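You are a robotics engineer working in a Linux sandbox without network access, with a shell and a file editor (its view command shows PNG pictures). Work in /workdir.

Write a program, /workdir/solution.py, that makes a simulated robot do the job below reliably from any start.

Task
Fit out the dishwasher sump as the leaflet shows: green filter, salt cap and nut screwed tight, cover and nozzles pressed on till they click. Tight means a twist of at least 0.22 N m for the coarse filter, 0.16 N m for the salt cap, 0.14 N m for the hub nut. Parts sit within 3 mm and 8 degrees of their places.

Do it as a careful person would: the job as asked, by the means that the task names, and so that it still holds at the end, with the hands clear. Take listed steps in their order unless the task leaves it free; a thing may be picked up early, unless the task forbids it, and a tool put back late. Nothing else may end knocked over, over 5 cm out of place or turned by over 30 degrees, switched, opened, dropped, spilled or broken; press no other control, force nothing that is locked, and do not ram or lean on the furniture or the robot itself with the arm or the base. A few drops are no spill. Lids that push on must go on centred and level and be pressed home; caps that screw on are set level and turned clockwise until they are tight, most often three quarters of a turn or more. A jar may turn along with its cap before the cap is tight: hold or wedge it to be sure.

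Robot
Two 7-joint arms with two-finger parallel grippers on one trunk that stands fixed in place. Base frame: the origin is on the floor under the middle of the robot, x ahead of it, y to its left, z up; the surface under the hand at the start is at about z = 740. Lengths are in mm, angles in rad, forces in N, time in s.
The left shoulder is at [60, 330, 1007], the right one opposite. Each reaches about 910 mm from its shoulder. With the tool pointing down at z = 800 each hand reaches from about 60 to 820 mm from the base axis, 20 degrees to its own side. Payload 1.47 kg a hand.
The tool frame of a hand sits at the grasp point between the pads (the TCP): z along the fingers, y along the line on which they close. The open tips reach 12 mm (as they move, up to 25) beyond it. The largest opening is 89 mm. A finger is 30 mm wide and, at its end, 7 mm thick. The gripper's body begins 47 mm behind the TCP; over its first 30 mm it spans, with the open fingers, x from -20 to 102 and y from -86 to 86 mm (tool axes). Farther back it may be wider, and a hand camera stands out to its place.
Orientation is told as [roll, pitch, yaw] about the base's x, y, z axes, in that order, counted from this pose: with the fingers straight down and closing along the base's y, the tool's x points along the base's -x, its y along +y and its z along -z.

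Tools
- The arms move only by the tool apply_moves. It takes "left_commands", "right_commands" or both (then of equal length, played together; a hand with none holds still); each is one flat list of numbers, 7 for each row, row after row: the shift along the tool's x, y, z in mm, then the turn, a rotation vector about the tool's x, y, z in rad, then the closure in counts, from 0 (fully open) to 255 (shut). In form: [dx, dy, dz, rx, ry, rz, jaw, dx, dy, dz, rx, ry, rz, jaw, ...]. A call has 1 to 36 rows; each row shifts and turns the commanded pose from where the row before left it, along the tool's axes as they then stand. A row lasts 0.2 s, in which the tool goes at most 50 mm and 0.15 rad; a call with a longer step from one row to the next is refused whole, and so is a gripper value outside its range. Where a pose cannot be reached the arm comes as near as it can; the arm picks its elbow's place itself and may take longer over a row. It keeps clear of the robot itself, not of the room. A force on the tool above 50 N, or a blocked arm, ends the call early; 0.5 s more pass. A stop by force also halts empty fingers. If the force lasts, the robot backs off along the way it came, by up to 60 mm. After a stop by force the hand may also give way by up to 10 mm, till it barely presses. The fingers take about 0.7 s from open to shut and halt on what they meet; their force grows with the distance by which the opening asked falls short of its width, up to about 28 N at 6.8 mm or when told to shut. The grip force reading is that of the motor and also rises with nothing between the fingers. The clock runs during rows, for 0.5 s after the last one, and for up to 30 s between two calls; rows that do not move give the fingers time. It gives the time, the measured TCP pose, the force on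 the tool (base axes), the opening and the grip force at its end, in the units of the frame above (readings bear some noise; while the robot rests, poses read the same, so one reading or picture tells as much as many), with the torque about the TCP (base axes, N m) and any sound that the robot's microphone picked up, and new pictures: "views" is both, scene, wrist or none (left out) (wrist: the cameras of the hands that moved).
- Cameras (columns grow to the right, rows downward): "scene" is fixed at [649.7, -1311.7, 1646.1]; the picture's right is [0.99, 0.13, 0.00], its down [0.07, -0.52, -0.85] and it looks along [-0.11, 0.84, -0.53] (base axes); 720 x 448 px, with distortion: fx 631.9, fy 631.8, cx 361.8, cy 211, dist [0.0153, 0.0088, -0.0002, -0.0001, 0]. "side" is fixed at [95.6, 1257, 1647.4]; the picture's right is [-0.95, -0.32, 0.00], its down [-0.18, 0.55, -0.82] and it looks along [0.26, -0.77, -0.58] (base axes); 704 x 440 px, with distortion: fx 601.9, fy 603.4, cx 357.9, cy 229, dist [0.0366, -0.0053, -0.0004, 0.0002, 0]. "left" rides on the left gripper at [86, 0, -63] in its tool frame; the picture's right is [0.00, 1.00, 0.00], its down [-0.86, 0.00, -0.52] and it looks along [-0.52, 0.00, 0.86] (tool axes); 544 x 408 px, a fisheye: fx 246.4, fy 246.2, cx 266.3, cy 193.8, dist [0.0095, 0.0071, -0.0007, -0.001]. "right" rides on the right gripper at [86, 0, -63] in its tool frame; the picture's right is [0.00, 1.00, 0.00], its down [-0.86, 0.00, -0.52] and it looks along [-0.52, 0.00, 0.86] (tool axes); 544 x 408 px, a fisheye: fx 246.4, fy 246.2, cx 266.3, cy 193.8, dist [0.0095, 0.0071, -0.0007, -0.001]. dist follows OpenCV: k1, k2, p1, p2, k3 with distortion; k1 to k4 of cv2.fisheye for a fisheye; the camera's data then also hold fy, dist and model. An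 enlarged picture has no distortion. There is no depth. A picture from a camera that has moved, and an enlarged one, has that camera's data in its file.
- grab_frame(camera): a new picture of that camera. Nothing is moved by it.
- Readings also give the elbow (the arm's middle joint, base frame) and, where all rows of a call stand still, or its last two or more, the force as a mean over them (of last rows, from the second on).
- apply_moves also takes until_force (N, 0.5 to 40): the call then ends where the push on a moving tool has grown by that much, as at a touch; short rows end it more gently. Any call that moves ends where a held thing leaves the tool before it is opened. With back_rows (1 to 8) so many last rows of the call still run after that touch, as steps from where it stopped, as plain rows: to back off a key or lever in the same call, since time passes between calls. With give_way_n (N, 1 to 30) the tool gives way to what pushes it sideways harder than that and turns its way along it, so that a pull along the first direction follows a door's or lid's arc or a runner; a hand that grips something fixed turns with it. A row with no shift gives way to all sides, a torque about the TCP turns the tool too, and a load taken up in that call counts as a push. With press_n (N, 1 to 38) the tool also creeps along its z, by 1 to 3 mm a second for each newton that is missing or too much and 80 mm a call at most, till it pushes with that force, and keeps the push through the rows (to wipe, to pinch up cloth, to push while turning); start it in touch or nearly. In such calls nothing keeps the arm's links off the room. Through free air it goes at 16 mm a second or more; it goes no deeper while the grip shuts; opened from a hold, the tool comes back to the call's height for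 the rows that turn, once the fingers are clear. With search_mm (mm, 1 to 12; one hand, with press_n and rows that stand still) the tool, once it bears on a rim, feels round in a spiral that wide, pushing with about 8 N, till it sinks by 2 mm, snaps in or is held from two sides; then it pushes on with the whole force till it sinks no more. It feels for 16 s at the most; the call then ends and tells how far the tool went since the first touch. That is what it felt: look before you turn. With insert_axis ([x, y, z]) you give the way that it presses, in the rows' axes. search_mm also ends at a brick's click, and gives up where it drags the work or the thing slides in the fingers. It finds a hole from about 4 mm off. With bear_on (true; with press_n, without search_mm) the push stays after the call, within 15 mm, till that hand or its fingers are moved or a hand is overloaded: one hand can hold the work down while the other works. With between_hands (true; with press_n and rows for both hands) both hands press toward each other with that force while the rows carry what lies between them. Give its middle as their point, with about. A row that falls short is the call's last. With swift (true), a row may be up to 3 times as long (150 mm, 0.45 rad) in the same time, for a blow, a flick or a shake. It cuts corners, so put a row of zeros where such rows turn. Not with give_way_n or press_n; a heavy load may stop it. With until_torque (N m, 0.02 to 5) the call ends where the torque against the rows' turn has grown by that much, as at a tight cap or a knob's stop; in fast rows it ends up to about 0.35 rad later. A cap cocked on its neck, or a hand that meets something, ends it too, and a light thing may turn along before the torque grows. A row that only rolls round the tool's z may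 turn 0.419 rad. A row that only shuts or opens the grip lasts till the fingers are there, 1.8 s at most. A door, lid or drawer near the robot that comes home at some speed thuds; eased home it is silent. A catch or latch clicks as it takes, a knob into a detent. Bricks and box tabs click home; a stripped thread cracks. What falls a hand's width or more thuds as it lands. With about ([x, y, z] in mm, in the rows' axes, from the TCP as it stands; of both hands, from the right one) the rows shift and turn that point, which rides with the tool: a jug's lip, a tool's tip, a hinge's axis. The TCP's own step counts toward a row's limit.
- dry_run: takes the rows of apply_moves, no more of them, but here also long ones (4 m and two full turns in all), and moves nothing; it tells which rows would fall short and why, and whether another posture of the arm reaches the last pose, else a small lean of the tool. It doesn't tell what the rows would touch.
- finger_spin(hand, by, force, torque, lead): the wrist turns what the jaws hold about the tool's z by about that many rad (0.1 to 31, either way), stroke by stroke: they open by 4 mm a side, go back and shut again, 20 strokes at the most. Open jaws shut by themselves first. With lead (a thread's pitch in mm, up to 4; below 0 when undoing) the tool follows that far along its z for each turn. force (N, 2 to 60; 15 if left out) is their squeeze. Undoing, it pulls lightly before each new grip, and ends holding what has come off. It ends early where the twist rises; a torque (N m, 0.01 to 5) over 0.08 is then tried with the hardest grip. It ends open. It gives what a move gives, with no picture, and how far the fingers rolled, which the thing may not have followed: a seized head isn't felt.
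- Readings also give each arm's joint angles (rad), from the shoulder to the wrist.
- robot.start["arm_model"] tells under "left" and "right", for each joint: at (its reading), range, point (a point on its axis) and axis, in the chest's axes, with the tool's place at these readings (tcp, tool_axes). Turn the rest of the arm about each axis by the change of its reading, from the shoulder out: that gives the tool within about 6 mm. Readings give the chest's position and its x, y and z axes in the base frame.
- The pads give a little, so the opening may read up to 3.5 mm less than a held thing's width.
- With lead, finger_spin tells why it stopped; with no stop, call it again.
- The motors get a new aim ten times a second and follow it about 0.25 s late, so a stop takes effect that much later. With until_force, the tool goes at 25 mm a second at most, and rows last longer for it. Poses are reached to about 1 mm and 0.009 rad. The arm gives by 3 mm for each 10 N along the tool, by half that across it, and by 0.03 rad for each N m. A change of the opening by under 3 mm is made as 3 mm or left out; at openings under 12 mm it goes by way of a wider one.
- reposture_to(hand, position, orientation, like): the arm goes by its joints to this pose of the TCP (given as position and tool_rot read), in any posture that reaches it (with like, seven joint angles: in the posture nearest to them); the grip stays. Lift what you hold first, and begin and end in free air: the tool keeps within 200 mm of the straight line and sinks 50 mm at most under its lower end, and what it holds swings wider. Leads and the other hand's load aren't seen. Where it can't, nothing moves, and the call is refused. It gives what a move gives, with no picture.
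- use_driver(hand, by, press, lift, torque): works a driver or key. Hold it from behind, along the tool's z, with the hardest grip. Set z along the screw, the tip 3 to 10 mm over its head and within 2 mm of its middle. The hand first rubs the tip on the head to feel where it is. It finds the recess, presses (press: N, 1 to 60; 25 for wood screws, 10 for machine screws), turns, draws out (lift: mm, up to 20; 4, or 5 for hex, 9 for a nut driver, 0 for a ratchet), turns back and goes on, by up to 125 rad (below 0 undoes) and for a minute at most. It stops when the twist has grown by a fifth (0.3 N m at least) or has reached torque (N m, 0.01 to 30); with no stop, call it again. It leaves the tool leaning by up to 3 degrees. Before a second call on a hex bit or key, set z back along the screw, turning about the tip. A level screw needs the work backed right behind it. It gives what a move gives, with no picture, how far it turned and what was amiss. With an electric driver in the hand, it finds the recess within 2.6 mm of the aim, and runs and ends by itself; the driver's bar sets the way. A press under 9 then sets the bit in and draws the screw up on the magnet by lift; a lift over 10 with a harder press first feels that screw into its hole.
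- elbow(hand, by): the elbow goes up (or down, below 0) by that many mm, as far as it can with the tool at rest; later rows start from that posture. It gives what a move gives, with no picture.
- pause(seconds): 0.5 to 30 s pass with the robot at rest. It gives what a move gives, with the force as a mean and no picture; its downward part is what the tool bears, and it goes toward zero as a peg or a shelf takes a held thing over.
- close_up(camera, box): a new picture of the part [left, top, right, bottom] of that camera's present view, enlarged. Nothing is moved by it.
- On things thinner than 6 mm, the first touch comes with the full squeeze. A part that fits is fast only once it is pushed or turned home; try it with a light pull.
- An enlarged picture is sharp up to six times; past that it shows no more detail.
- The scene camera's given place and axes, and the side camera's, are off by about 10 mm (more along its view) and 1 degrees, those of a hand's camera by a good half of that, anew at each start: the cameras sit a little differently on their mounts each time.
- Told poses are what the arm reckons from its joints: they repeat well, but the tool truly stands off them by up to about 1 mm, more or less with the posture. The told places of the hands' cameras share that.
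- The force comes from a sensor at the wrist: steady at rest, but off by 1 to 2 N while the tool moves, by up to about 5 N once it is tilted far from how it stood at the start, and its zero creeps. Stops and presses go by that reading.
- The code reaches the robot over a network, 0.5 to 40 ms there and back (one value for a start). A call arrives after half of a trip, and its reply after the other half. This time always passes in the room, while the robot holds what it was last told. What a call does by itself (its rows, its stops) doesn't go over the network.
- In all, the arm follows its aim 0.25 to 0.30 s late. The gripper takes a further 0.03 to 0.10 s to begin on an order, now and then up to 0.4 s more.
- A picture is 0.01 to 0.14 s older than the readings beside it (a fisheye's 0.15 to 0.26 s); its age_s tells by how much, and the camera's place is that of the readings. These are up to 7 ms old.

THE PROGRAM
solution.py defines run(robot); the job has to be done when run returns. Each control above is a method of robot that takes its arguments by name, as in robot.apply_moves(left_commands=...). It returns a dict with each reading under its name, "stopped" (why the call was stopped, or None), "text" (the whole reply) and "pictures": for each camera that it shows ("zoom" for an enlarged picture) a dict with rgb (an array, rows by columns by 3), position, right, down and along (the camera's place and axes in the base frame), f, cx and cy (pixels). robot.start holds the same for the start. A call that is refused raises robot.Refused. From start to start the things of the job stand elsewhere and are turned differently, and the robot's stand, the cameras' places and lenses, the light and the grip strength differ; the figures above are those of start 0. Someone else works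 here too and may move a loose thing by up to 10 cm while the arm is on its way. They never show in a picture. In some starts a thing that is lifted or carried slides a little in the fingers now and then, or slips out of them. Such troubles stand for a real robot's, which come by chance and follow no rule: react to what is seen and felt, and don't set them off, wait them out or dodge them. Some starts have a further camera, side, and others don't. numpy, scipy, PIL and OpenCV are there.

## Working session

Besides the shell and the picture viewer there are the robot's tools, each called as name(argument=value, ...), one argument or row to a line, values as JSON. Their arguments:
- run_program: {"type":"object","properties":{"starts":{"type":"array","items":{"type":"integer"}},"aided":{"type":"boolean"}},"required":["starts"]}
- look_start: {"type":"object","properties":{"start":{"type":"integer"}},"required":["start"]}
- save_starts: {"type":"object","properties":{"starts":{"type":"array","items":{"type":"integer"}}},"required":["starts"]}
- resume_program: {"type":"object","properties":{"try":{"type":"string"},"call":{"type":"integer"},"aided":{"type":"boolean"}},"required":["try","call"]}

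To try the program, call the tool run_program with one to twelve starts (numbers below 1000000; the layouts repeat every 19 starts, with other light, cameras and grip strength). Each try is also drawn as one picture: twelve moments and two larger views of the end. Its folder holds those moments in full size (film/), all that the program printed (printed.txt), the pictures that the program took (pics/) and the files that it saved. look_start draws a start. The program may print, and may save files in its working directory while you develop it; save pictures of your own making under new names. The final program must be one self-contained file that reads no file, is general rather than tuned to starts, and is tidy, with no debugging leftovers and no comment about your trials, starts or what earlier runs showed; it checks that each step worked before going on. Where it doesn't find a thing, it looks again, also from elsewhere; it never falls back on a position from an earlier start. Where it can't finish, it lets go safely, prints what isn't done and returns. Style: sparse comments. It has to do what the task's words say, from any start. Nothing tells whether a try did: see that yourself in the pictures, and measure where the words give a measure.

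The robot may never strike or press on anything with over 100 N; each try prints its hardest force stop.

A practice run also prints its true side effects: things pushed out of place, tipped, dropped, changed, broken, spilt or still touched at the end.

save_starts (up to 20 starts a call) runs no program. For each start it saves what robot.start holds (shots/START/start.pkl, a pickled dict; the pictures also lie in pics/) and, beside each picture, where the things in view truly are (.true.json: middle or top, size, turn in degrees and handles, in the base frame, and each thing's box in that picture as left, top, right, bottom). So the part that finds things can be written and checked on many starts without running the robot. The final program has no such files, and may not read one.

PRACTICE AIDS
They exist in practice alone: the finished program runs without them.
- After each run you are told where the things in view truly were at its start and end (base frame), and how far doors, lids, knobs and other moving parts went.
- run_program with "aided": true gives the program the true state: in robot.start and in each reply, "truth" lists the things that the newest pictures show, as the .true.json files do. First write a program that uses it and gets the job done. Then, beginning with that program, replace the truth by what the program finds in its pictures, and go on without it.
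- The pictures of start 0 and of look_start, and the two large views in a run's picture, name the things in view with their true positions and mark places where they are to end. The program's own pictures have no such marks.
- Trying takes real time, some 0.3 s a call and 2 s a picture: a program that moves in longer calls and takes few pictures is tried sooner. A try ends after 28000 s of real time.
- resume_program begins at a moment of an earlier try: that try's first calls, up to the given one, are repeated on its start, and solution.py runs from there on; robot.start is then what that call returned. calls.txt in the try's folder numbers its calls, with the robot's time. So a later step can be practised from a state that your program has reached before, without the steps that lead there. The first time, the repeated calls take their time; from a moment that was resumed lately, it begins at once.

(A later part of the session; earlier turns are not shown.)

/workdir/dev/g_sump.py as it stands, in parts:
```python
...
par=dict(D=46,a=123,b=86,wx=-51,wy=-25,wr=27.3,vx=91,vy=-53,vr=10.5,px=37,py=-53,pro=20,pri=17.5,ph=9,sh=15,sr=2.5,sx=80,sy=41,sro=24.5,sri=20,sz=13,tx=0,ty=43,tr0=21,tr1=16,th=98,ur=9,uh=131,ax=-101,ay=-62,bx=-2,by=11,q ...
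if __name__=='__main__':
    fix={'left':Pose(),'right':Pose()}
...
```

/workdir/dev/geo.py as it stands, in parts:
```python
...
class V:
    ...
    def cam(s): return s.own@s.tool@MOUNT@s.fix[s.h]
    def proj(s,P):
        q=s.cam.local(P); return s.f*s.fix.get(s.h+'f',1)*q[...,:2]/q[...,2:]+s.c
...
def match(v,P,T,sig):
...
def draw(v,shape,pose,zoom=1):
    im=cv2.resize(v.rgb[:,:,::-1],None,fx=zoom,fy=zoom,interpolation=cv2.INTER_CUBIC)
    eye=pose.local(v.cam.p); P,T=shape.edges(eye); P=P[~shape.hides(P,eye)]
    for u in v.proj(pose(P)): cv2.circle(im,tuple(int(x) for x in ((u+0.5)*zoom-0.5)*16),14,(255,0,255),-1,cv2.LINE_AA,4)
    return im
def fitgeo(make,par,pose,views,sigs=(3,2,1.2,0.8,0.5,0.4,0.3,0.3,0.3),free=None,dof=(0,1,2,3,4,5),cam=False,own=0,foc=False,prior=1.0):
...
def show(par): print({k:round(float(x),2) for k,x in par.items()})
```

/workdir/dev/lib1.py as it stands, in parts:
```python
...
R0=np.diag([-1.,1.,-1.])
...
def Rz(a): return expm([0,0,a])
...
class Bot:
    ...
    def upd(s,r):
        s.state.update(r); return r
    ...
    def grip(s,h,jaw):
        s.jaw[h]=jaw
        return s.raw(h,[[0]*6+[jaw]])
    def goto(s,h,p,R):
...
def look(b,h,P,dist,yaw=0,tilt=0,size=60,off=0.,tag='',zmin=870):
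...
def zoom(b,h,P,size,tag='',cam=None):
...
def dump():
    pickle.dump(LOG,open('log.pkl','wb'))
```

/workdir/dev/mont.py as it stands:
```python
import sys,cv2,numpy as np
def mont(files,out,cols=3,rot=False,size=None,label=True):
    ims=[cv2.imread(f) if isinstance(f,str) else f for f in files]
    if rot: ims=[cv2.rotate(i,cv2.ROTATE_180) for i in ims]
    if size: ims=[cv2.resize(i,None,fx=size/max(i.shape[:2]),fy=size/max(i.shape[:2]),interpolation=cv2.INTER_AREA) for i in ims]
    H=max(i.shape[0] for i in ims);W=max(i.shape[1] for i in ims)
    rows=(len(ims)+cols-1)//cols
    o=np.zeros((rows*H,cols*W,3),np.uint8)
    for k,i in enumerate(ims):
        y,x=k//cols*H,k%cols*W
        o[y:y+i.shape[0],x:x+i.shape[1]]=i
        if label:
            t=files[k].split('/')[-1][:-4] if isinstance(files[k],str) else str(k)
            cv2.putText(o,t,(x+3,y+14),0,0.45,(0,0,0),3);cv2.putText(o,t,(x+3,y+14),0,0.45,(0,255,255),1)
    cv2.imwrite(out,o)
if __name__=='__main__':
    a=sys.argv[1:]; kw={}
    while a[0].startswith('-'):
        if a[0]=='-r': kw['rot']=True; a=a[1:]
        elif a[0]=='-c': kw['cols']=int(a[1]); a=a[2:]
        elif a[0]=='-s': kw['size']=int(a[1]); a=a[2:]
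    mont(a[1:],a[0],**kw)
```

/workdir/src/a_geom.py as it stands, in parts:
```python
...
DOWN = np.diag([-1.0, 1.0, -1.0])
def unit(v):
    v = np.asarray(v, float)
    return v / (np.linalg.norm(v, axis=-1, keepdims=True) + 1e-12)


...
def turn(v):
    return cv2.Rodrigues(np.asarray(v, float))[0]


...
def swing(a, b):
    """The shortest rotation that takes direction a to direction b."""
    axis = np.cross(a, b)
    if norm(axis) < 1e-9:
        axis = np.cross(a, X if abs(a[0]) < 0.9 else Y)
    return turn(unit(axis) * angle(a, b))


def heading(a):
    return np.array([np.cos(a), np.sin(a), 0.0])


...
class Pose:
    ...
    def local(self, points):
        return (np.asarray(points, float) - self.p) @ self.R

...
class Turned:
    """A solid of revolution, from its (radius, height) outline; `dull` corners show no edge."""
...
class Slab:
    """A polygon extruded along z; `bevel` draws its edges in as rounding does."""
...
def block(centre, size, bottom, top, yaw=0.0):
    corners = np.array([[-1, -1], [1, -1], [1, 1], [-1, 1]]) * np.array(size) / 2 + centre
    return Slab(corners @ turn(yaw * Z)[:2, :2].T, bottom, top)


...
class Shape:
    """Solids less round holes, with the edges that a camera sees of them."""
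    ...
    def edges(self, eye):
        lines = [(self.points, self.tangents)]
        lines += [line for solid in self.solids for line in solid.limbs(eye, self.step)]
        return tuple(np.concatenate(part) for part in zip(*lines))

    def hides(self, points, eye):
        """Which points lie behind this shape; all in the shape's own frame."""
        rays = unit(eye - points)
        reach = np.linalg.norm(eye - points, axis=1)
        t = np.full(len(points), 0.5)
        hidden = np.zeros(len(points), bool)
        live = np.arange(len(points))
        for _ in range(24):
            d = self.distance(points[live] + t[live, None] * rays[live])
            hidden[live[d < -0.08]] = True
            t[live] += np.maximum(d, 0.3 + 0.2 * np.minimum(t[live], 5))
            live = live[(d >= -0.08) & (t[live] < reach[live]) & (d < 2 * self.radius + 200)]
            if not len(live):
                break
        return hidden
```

View /tmp/m.png

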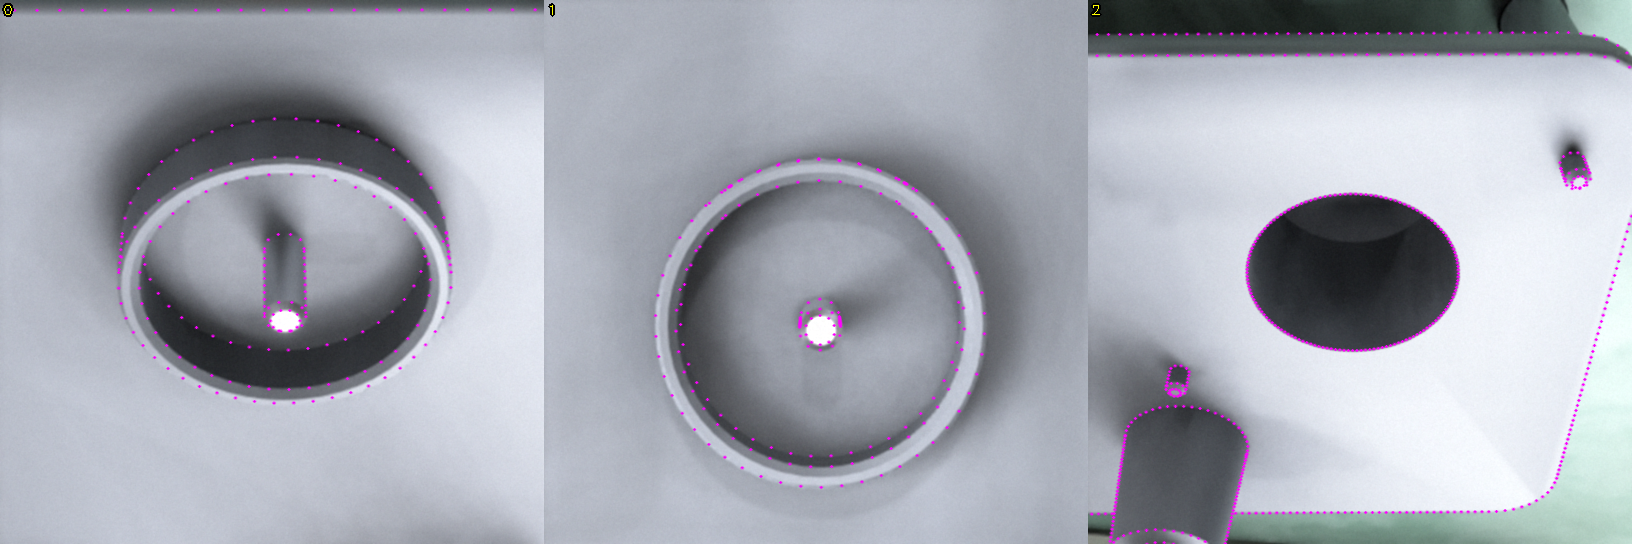

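```bash
cd /workdir
cat > dev/g_parts.py <<'E'
from geo import *
fix=pickle.load(open('/workdir/dev/fix0.pkl','rb'))
L=pickle.load(open('/workdir/runs/006_start0/log.pkl','rb'))
def valve(pr,pc,ph,fr,fh,ch,sr,sc,H): return Shape([Turned([(0,0),(pr-pc,0),(pr,pc),(pr,ph),(fr,ph),(fr,fh),(sr,ch),(sr,H-sc),(sr-sc,H),(0,H)])],step=1)
def imp(dr,dh,hr,br,H,vr,vt,vh): return Shape([Turned([(br,0),(dr,0),(dr,dh),(hr,dh),(hr,H-.6),(hr-.6,H),(br,H)])]+[block(((vr+5)/2,0),(vr-5,vt),dh,vh,k*np.pi/3) for k in range(6)],step=1)
def plate(a,b,t,hr,qx,qy,qr,tx,tt,tl,H): return Shape([block((0,0),(2*a,2*b),0,t),block((tx,0),(tt,tl),t,H),block((-tx,0),(tt,tl),t,H)],[(0,0,hr,-1,t),(qx,qy,qr,-1,t),(-qx,-qy,qr,-1,t)],step=2)
def fine(br,f0,f1,fr,tr,ti,H): return Shape([Turned([(ti,0),(br,0),(br,f0),(fr,f0),(fr,f1),(tr,f1),(tr,H),(ti,H)])],step=1.5)
def cap(r,c,ch,H): return Shape([Turned([(0,0),(r,0),(r,H-ch),(r-c,H),(0,H)])],step=1.2)
def coarse(br,bc,f0,f1,fr,ti,hl,ht,H): return Shape([Turned([(0,0),(br-bc,0),(br,bc),(br,f0),(fr,f0),(fr,f1),(ti,f1),(ti,3),(0,3)]),block((0,0),(hl,ht),f1,H)],step=1.5)
def ring(ro,ri,c,H): return Shape([Turned([(ri,0),(ro,0),(ro,H-.5),(ro-.5,H),(ri+c,H),(ri,H-c)])],step=1)
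def nozzle(sr,sc,sh,hr,hh,tr,H): return Shape([Turned([(0,0),(sr-sc,0),(sr,sc),(sr,sh),(hr,sh),(hr,hh),(tr,H),(0,H)])],step=.7)
def collar(ro,ri,H): return Shape([Turned([(ri,0),(ro,0),(ro,H),(ri,H)])],step=.7)
def arm(a,m,b,e,H,cr,h1,h2,h3,hr): return Shape([Slab([(a,-e),(a,e),(m,b),(-m,b),(-a,e),(-a,-e),(-m,-b),(m,-b)],0,H,posts=False)],[(0,0,cr,-1,H)]+[(s*x,0,hr,6,H) for s in (1,-1) for x in (h1,h2,h3)],step=2)
def P(c,H,yaw=0,ax=Z): 
    R=swing(Z,unit(ax))@turn(np.radians(yaw)*Z); return Pose(np.array(c)-R[:,2]*H/2,R)
J={'valve':(valve,dict(pr=9.8,pc=1,ph=10,fr=13,fh=11.5,ch=14.5,sr=6.5,sc=1.4,H=28),P((650.5,222.5,753.5),28)),
'impeller':(imp,dict(dr=16,dh=2,hr=6,br=2.9,H=20,vr=15.5,vt=2,vh=12),P((677.5,384.5,757.5),20,147)),
'plate':(plate,dict(a=60,b=46,t=1.6,hr=28.5,qx=52,qy=37,qr=4,tx=46,tt=4,tl=36,H=18),P((627.5,494.5,763.5),18,-82)),
'fine':(fine,dict(br=27,f0=47,f1=50,fr=31,tr=27.5,ti=24,H=60),P((509.5,549.5,777.5),60)),
'cover':(cap,dict(r=23.5,c=1.5,ch=2,H=25),P((530.5,289.5,756.5),25,0,(0,-.2,1))),
'coarse':(coarse,dict(br=22.5,bc=1.5,f0=41,f1=44,fr=27.5,ti=20,hl=50,ht=8,H=60),P((500.5,430.5,777.5),60,1)),
'salt':(cap,dict(r=28.5,c=1.5,ch=1.5,H=18),P((352.5,431.5,755.5),18,0,(-.25,0,1))),
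'ring':(ring,dict(ro=16,ri=9.4,c=.8,H=5),P((522.5,-234,759),5)),
'nut':(cap,dict(r=15,c=1,ch=3,H=17),P((648.5,-141,758),17)),
'nozzle':(nozzle,dict(sr=5,sc=1,sh=8,hr=9,hh=18,tr=6,H=22),P((376.5,-36,751),22,0,heading(np.radians(153-90)))),
'arm':(arm,dict(a=149,m=20,b=22.5,e=12,H=16,cr=9.5,h1=55,h2=95,h3=135,hr=5.3),P((537.5,-347,758),16,16)),
}
if __name__=='__main__':
  ims=[]
  for n in sys.argv[1:]:
    make,par,pose=J[n]
    vs=[V(e,fix) for e in L if e['tag']==n or n=='arm' and e['tag'].startswith('arm')]
    print(n)
    if n=='nozzle':
        best=None
        for a in range(0,360,45):
            _,p=fitgeo(make,par,P((376.5,-36,751),22,0,heading(np.radians(a))),vs[:3],sigs=(3,2,2,1,1,.5),free=[])
            s=sum(match(v,p(q[0]),q[1]@p.R.T,.4)[1].mean() for v in vs for q in [make(**par).edges(p.local(v.cam.p))])
            if best is None or s>best[0]: best=(s,p)
        pose=best[1]
    _,pose=fitgeo(make,par,pose,vs,sigs=(2.5,2,1.5,1.5,1,1,.7),free=[],own=.4)
    par,pose=fitgeo(make,par,pose,vs,sigs=(.7,.7,.5,.5,.4,.4,.3,.3,.3,.25),free=[k for k in par if k!='H'],own=.4,prior=.5)
    show(par)
    ims+=[draw(vs[i],make(**par),pose) for i in ((0,3) if n!='arm' else (2,12))]
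  mont(ims,'/tmp/m.png',4,size=470,rot=True,label=False)
E
./py dev/g_parts.py valve impeller plate fine cover coarse | grep -v "^score" 
```

```text
valve
{'pr': 9.95, 'pc': 1.38, 'ph': 9.96, 'fr': 13.01, 'fh': 11.92, 'ch': 15.03, 'sr': 6.5, 'sc': 1.5, 'H': 28.0}
impeller
{'dr': 16.07, 'dh': 1.96, 'hr': 6.08, 'br': 2.76, 'H': 20.0, 'vr': 15.42, 'vt': 1.93, 'vh': 11.8}
plate
{'a': 59.73, 'b': 45.8, 't': 1.78, 'hr': 28.18, 'qx': 51.91, 'qy': 37.27, 'qr': 3.82, 'tx': 44.06, 'tt': 3.33, 'tl': 35.25, 'H': 18.0}
fine
{'br': 26.79, 'f0': 47.66, 'f1': 51.13, 'fr': 31.05, 'tr': 27.56, 'ti': 24.33, 'H': 60.0}
cover
{'r': 23.38, 'c': 0.62, 'ch': 2.67, 'H': 25.0}
coarse
{'br': 22.29, 'bc': 2.25, 'f0': 40.72, 'f1': 43.79, 'fr': 27.39, 'ti': 19.87, 'hl': 49.34, 'ht': 8.16, 'H': 60.0}
```

View /tmp/m.png

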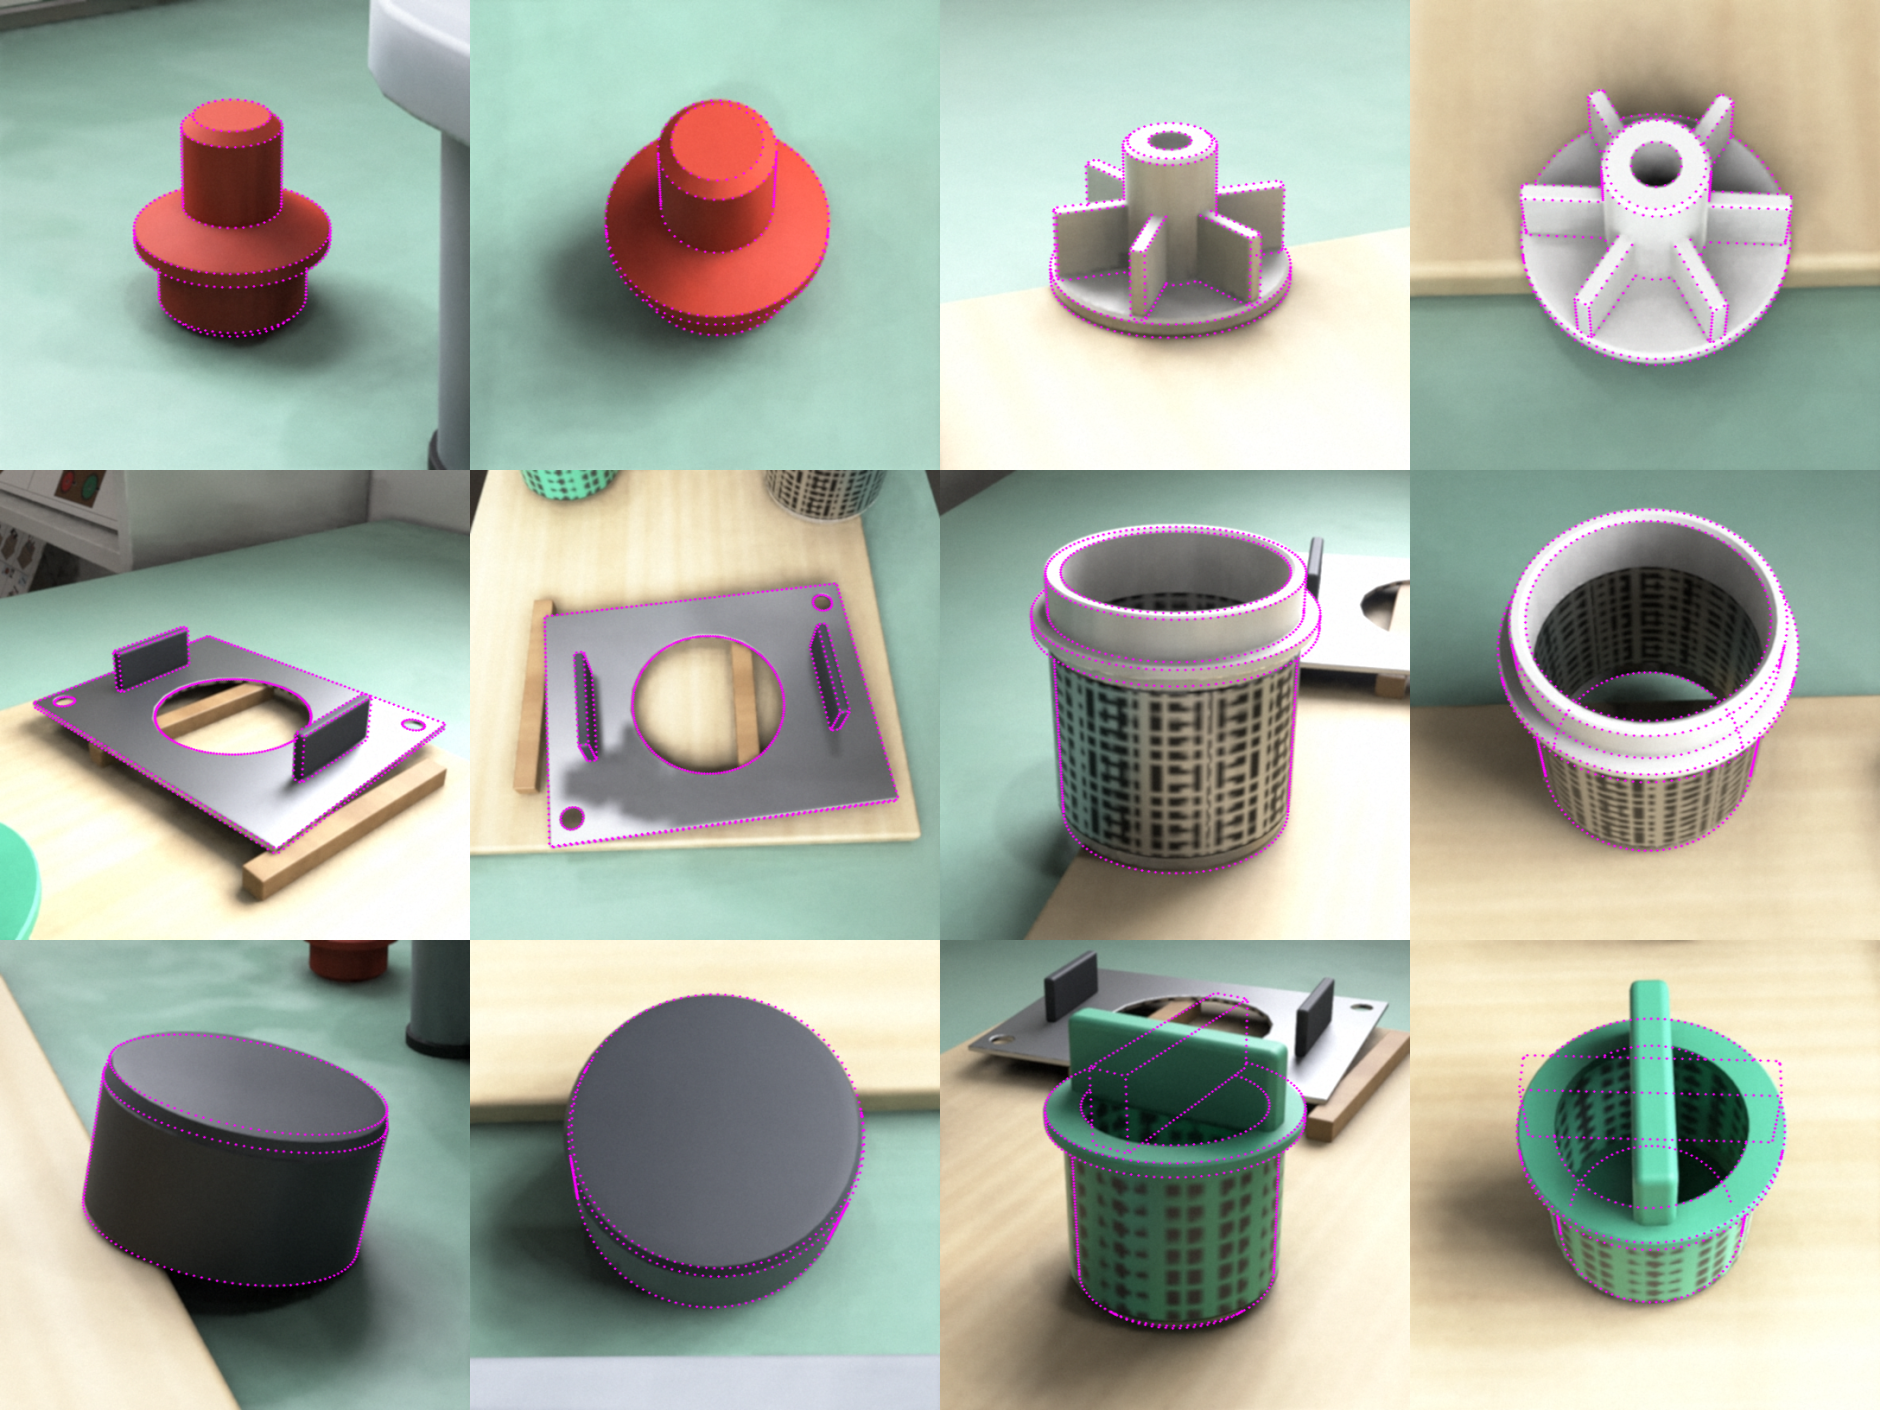

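```bash
cd /workdir; sed -i 's/for _ in range(24):/for _ in range(40):/; s/np.maximum(d, 0.3 + 0.2 \* np.minimum(t\[live\], 5))/np.maximum(d, np.minimum(0.3 + 0.15 * t[live], 2.5))/' src/a_geom.py
sed -i 's/br=22.5,bc=1.5,f0=41/br=23.7,bc=1.5,f0=41/; s/777.5),60,1))/777.5),60,-89))/; s/r=23.5,c=1.5,ch=2,H=25/r=23.5,c=1.2,ch=2.5,H=25/' dev/g_parts.py; ./py dev/g_parts.py coarse salt ring nut nozzle arm | awk '/^score/{l=$0;next} /^\{/{print l} {print}'
```

```text
coarse
score 0.631 rms 0.144 pose [499.39 430.8  746.39] axis [ 0.   -0.01  1.  ] yaw -88.64
{'br': 23.56, 'bc': 1.82, 'f0': 41.03, 'f1': 43.92, 'fr': 27.43, 'ti': 19.89, 'hl': 48.6, 'ht': 8.25, 'H': 60.0}
salt
score 0.787 rms 0.093 pose [353.04 430.8  747.  ] axis [-0.23 -0.    0.97] yaw 3.72
{'r': 28.46, 'c': 1.49, 'ch': 1.59, 'H': 18.0}
ring
score 0.813 rms 0.082 pose [ 522.39 -234.75  756.52] axis [0. 0. 1.] yaw 157.96
{'ro': 15.96, 'ri': 9.42, 'c': 1.02, 'H': 5.0}
nut
score 0.697 rms 0.098 pose [ 648.83 -141.41  748.32] axis [ 0.01 -0.    1.  ] yaw -41.07
{'r': 14.93, 'c': 0.97, 'ch': 3.24, 'H': 17.0}
nozzle
score 0.776 rms 0.064 pose [372.08 -46.32 750.54] axis [ 0.45  0.89 -0.  ] yaw -26.98
{'sr': 4.95, 'sc': 1.18, 'sh': 8.96, 'hr': 8.97, 'hh': 18.05, 'tr': 5.96, 'H': 22.0}
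arm
score 0.294 rms 0.181 pose [ 537.23 -346.81  748.95] axis [ 0.   -0.01  1.  ] yaw 15.69
{'a': 149.21, 'm': 15.01, 'b': 21.52, 'e': 11.42, 'H': 16.0, 'cr': 9.34, 'h1': 55.13, 'h2': 95.17, 'h3': 135.24, 'hr': 5.16}
```

View /tmp/m.png

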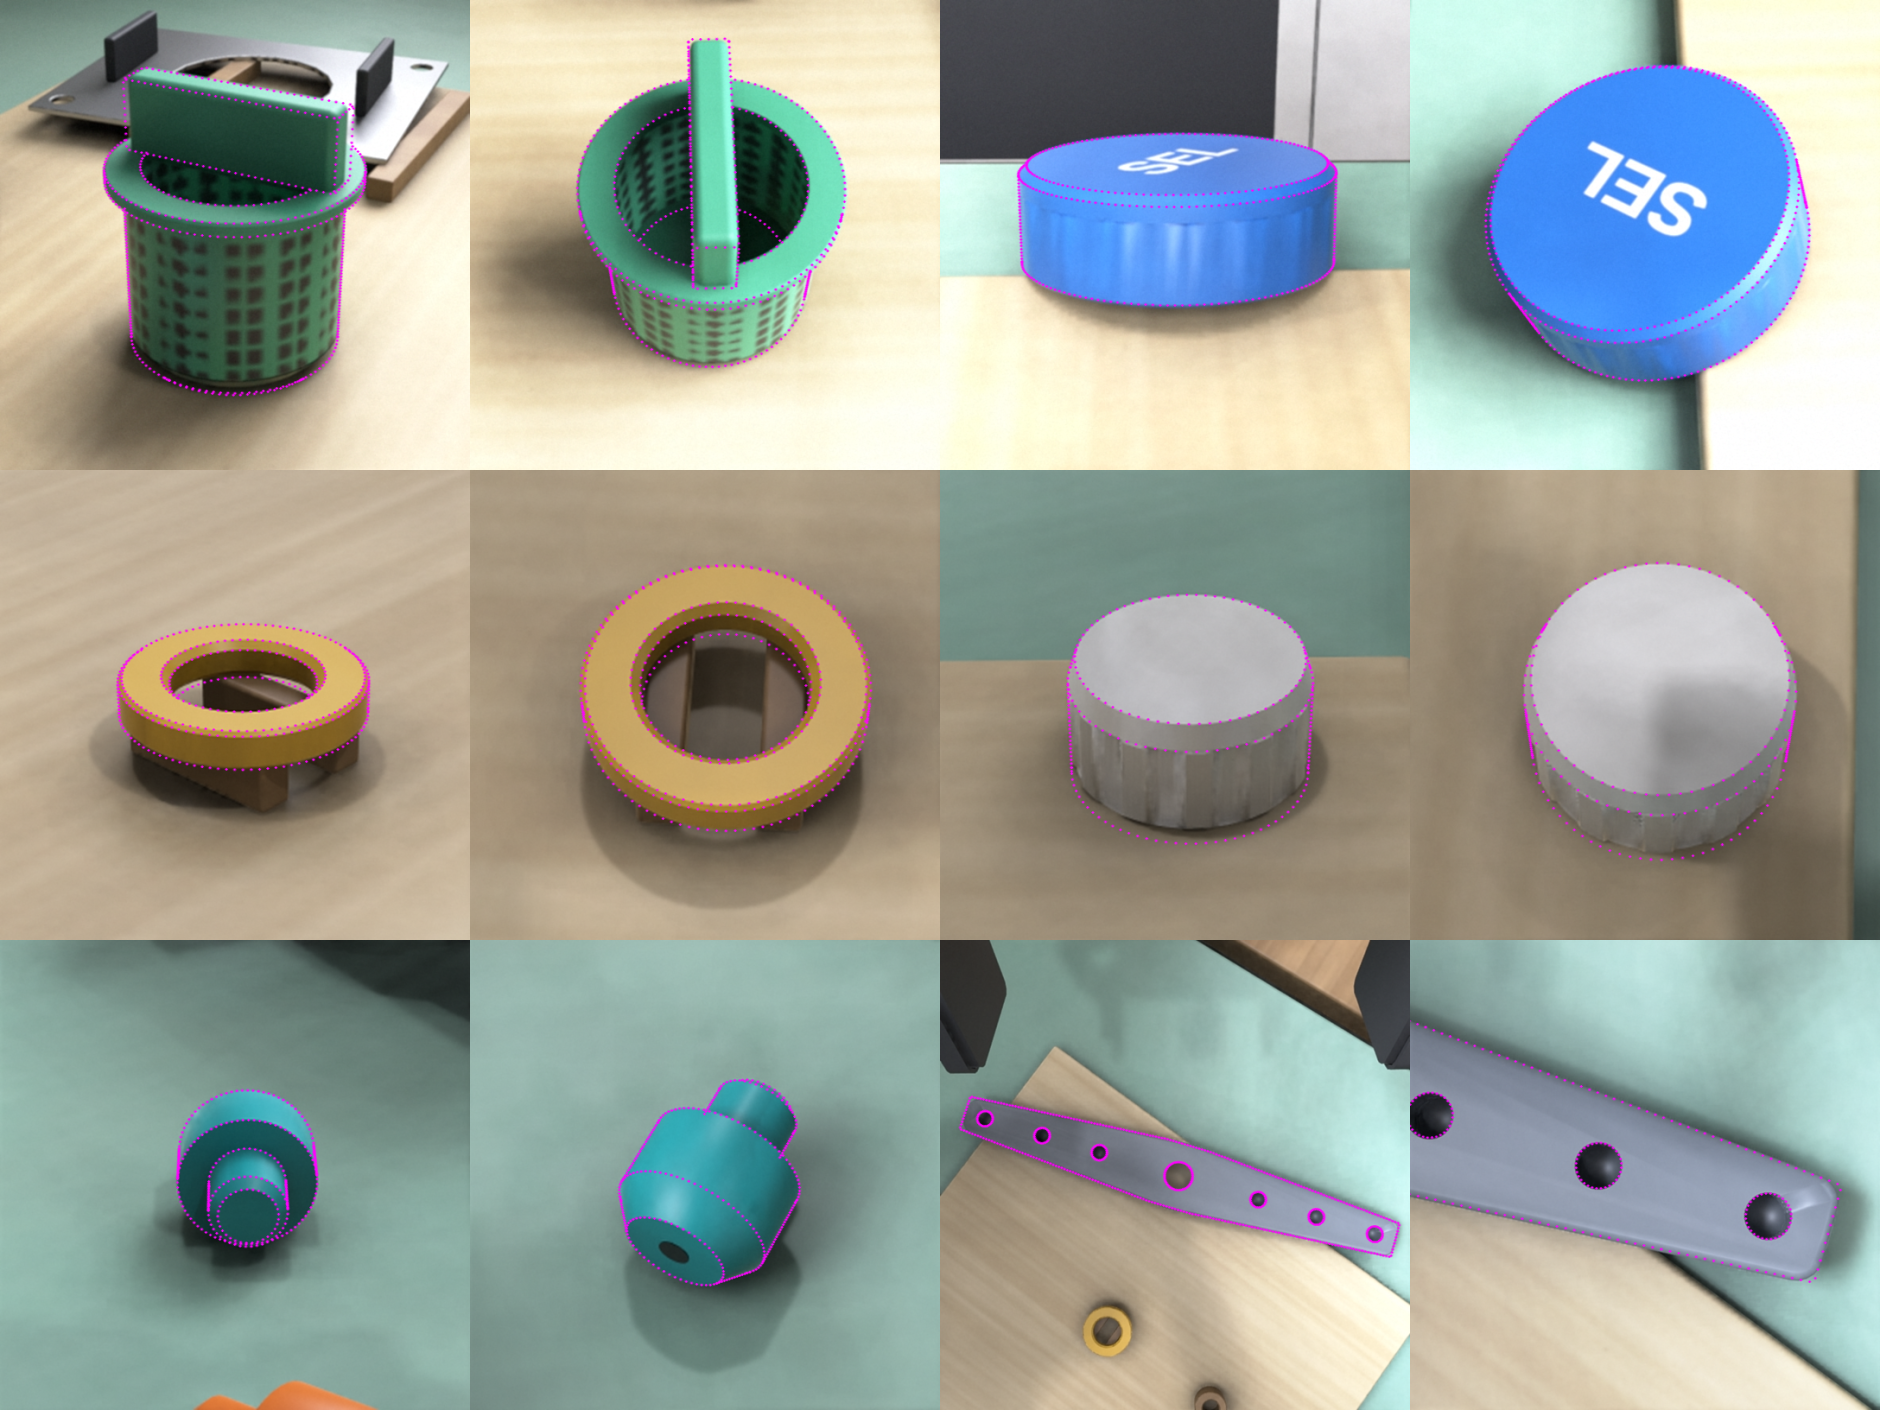

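```bash
cd /workdir
cat dev/lib1.py > solution.py; cat >> solution.py <<'E'
def run(robot):
    b=Bot(robot)
    P=np.array([400.,170,900])
    b.goto('right',[300,-400,1050],R0@Rz(0.5))
    for yaw,jaws in ((1.57,(0,120,204)),(3.14,(0,204))):
        b.goto('left',P,Rz(yaw)@R0)
        look(b,'right',P+[0,0,60],330,1.57,0.9,130,tag='x',zmin=800)
        for j in jaws:
            b.grip('left',j); b.upd(robot.pause(seconds=1))
            zoom(b,'right',P+[0,0,55],125,tag='grip')
    b.goto('right',[300,-400,1050],R0@Rz(0.5))
    b.goto('left',[400,400,900],R0@Rz(-1.))
    for h in('left','right'):
      if h=='right': b.goto('right',[480,-280,900],R0@Rz(1.))
      for j in (0,120,204):
        b.grip(h,j); b.upd(robot.pause(seconds=1))
        zoom(b,h,b.pose(h)[0]+[0,0,-3],60 if j==0 else 42,tag='own')
    dump()
E
```

```text
(no output)
```

run_program(
  starts=[0],
)

```text
start 0: the program ran to its end; ended at 57 s after 45 calls; force stops 0; side effects: none; picture: runs/008_start0/film.png
truly, at the start (base frame, mm): dishwasher sump middle [515.0, 110.0, 805.0], turned -90.0 degrees; pump impeller middle [676.0, 383.0, 758.0], turned 147.0 degrees; check valve middle [649.0, 221.0, 754.0], turned 51.0 degrees; sieve plate middle [626.0, 493.0, 764.0], turned -82.0 degrees; fine filter middle [508.0, 548.0, 778.0], turned -13.0 degrees; bearing ring middle [524.0, -235.0, 757.0], turned -94.0 degrees; spare spray arm middle [539.0, -348.0, 756.0], turned 16.0 degrees; pump cover middle [529.0, 288.0, 757.0], turned 19.0 degrees; coarse filter middle [499.0, 429.0, 778.0], turned -89.0 degrees; salt cap middle [351.0, 430.0, 756.0], turned 144.0 degrees; hub nut middle [650.0, -142.0, 756.0], turned -112.0 degrees; orange nozzle middle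 [352.0, -96.0, 749.0], turned 29.0 degrees; teal nozzle middle [444.0, -60.0, 749.0], turned 103.0 degrees; teal nozzle middle [526.0, -45.0, 749.0], turned -3.0 degrees; teal nozzle middle [498.0, -159.0, 757.0], turned -150.0 degrees; teal nozzle middle [378.0, -37.0, 749.0], turned 153.0 degrees
truly, at the end (base frame, mm): dishwasher sump middle [515.0, 110.0, 805.0], turned -90.0 degrees; pump impeller middle [676.0, 383.0, 758.0], turned 147.0 degrees; check valve middle [649.0, 221.0, 754.0], turned 51.0 degrees; sieve plate middle [626.0, 493.0, 764.0], turned -82.0 degrees; fine filter middle [508.0, 548.0, 778.0], turned -13.0 degrees; bearing ring middle [524.0, -235.0, 757.0], turned -94.0 degrees; spare spray arm middle [539.0, -348.0, 756.0], turned 16.0 degrees; pump cover middle [529.0, 288.0, 757.0], turned 19.0 degrees; coarse filter middle [499.0, 429.0, 778.0], turned -89.0 degrees; salt cap middle [351.0, 430.0, 756.0], turned 144.0 degrees; hub nut middle [650.0, -142.0, 756.0], turned -112.0 degrees; orange nozzle middle [352.0, -96.0, 749.0], turned 29.0 degrees; teal nozzle middle [444.0, -60.0, 749.0], turned 103.0 degrees; teal nozzle middle [526.0, -45.0, 749.0], turned -3.0 degrees; teal nozzle middle [498.0, -159.0, 757.0], turned -150.0 degrees; teal nozzle middle [378.0, -37.0, 749.0], turned 153.0 degrees
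```

```bash
cd /workdir; cat > /tmp/t.py <<'E'
from geo import *
fix=pickle.load(open('/workdir/dev/fix0.pkl','rb'))
L=pickle.load(open('/workdir/runs/008_start0/log.pkl','rb'))
ims=[]
for e in L:
    if e['tag']!='grip': continue
    v=V(e,fix); st=e['state']
    T=Pose(st['left_position'],Rotation.from_euler('xyz',st['left_tool_rot']).as_matrix()@DOWN)+[-2,0,2]
    side=abs(T.R[1,0])>0.5
    s=2.4
    a,z=np.meshgrid(np.arange(-125,125,1/s),np.arange(-190,40,1/s))
    Pl=np.stack([0*a,a,z] if side else [a,0*a,z],-1)
    im=cv2.remap(v.rgb[:,:,::-1],v.proj(T(Pl)).astype(np.float32),None,cv2.INTER_CUBIC)
    im=(255*(im/255)**0.55).astype(np.uint8)
    for k in range(-120,125,20):
        cv2.line(im,(int((k+125)*s),0),(int((k+125)*s),999),(0,0,255) if k==0 else (255,160,0),1); cv2.putText(im,str(k),(int((k+125)*s),10),0,.35,(0,0,255))
    for k in range(-180,40,20):
        cv2.line(im,(0,int((k+190)*s)),(999,int((k+190)*s)),(0,0,255) if k==0 else (255,160,0),1); cv2.putText(im,str(k),(0,int((k+190)*s)),0,.35,(0,0,255))
    ims.append(im)
ims.append(mont and cv2.resize([e for e in L if e['tag']=='own'][2]['pic']['rgb'][:,:,::-1],(552,552)))
mont(ims,'/tmp/m.png',3,label=False)
E
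./py /tmp/t.py
```

```text
(no output)
```

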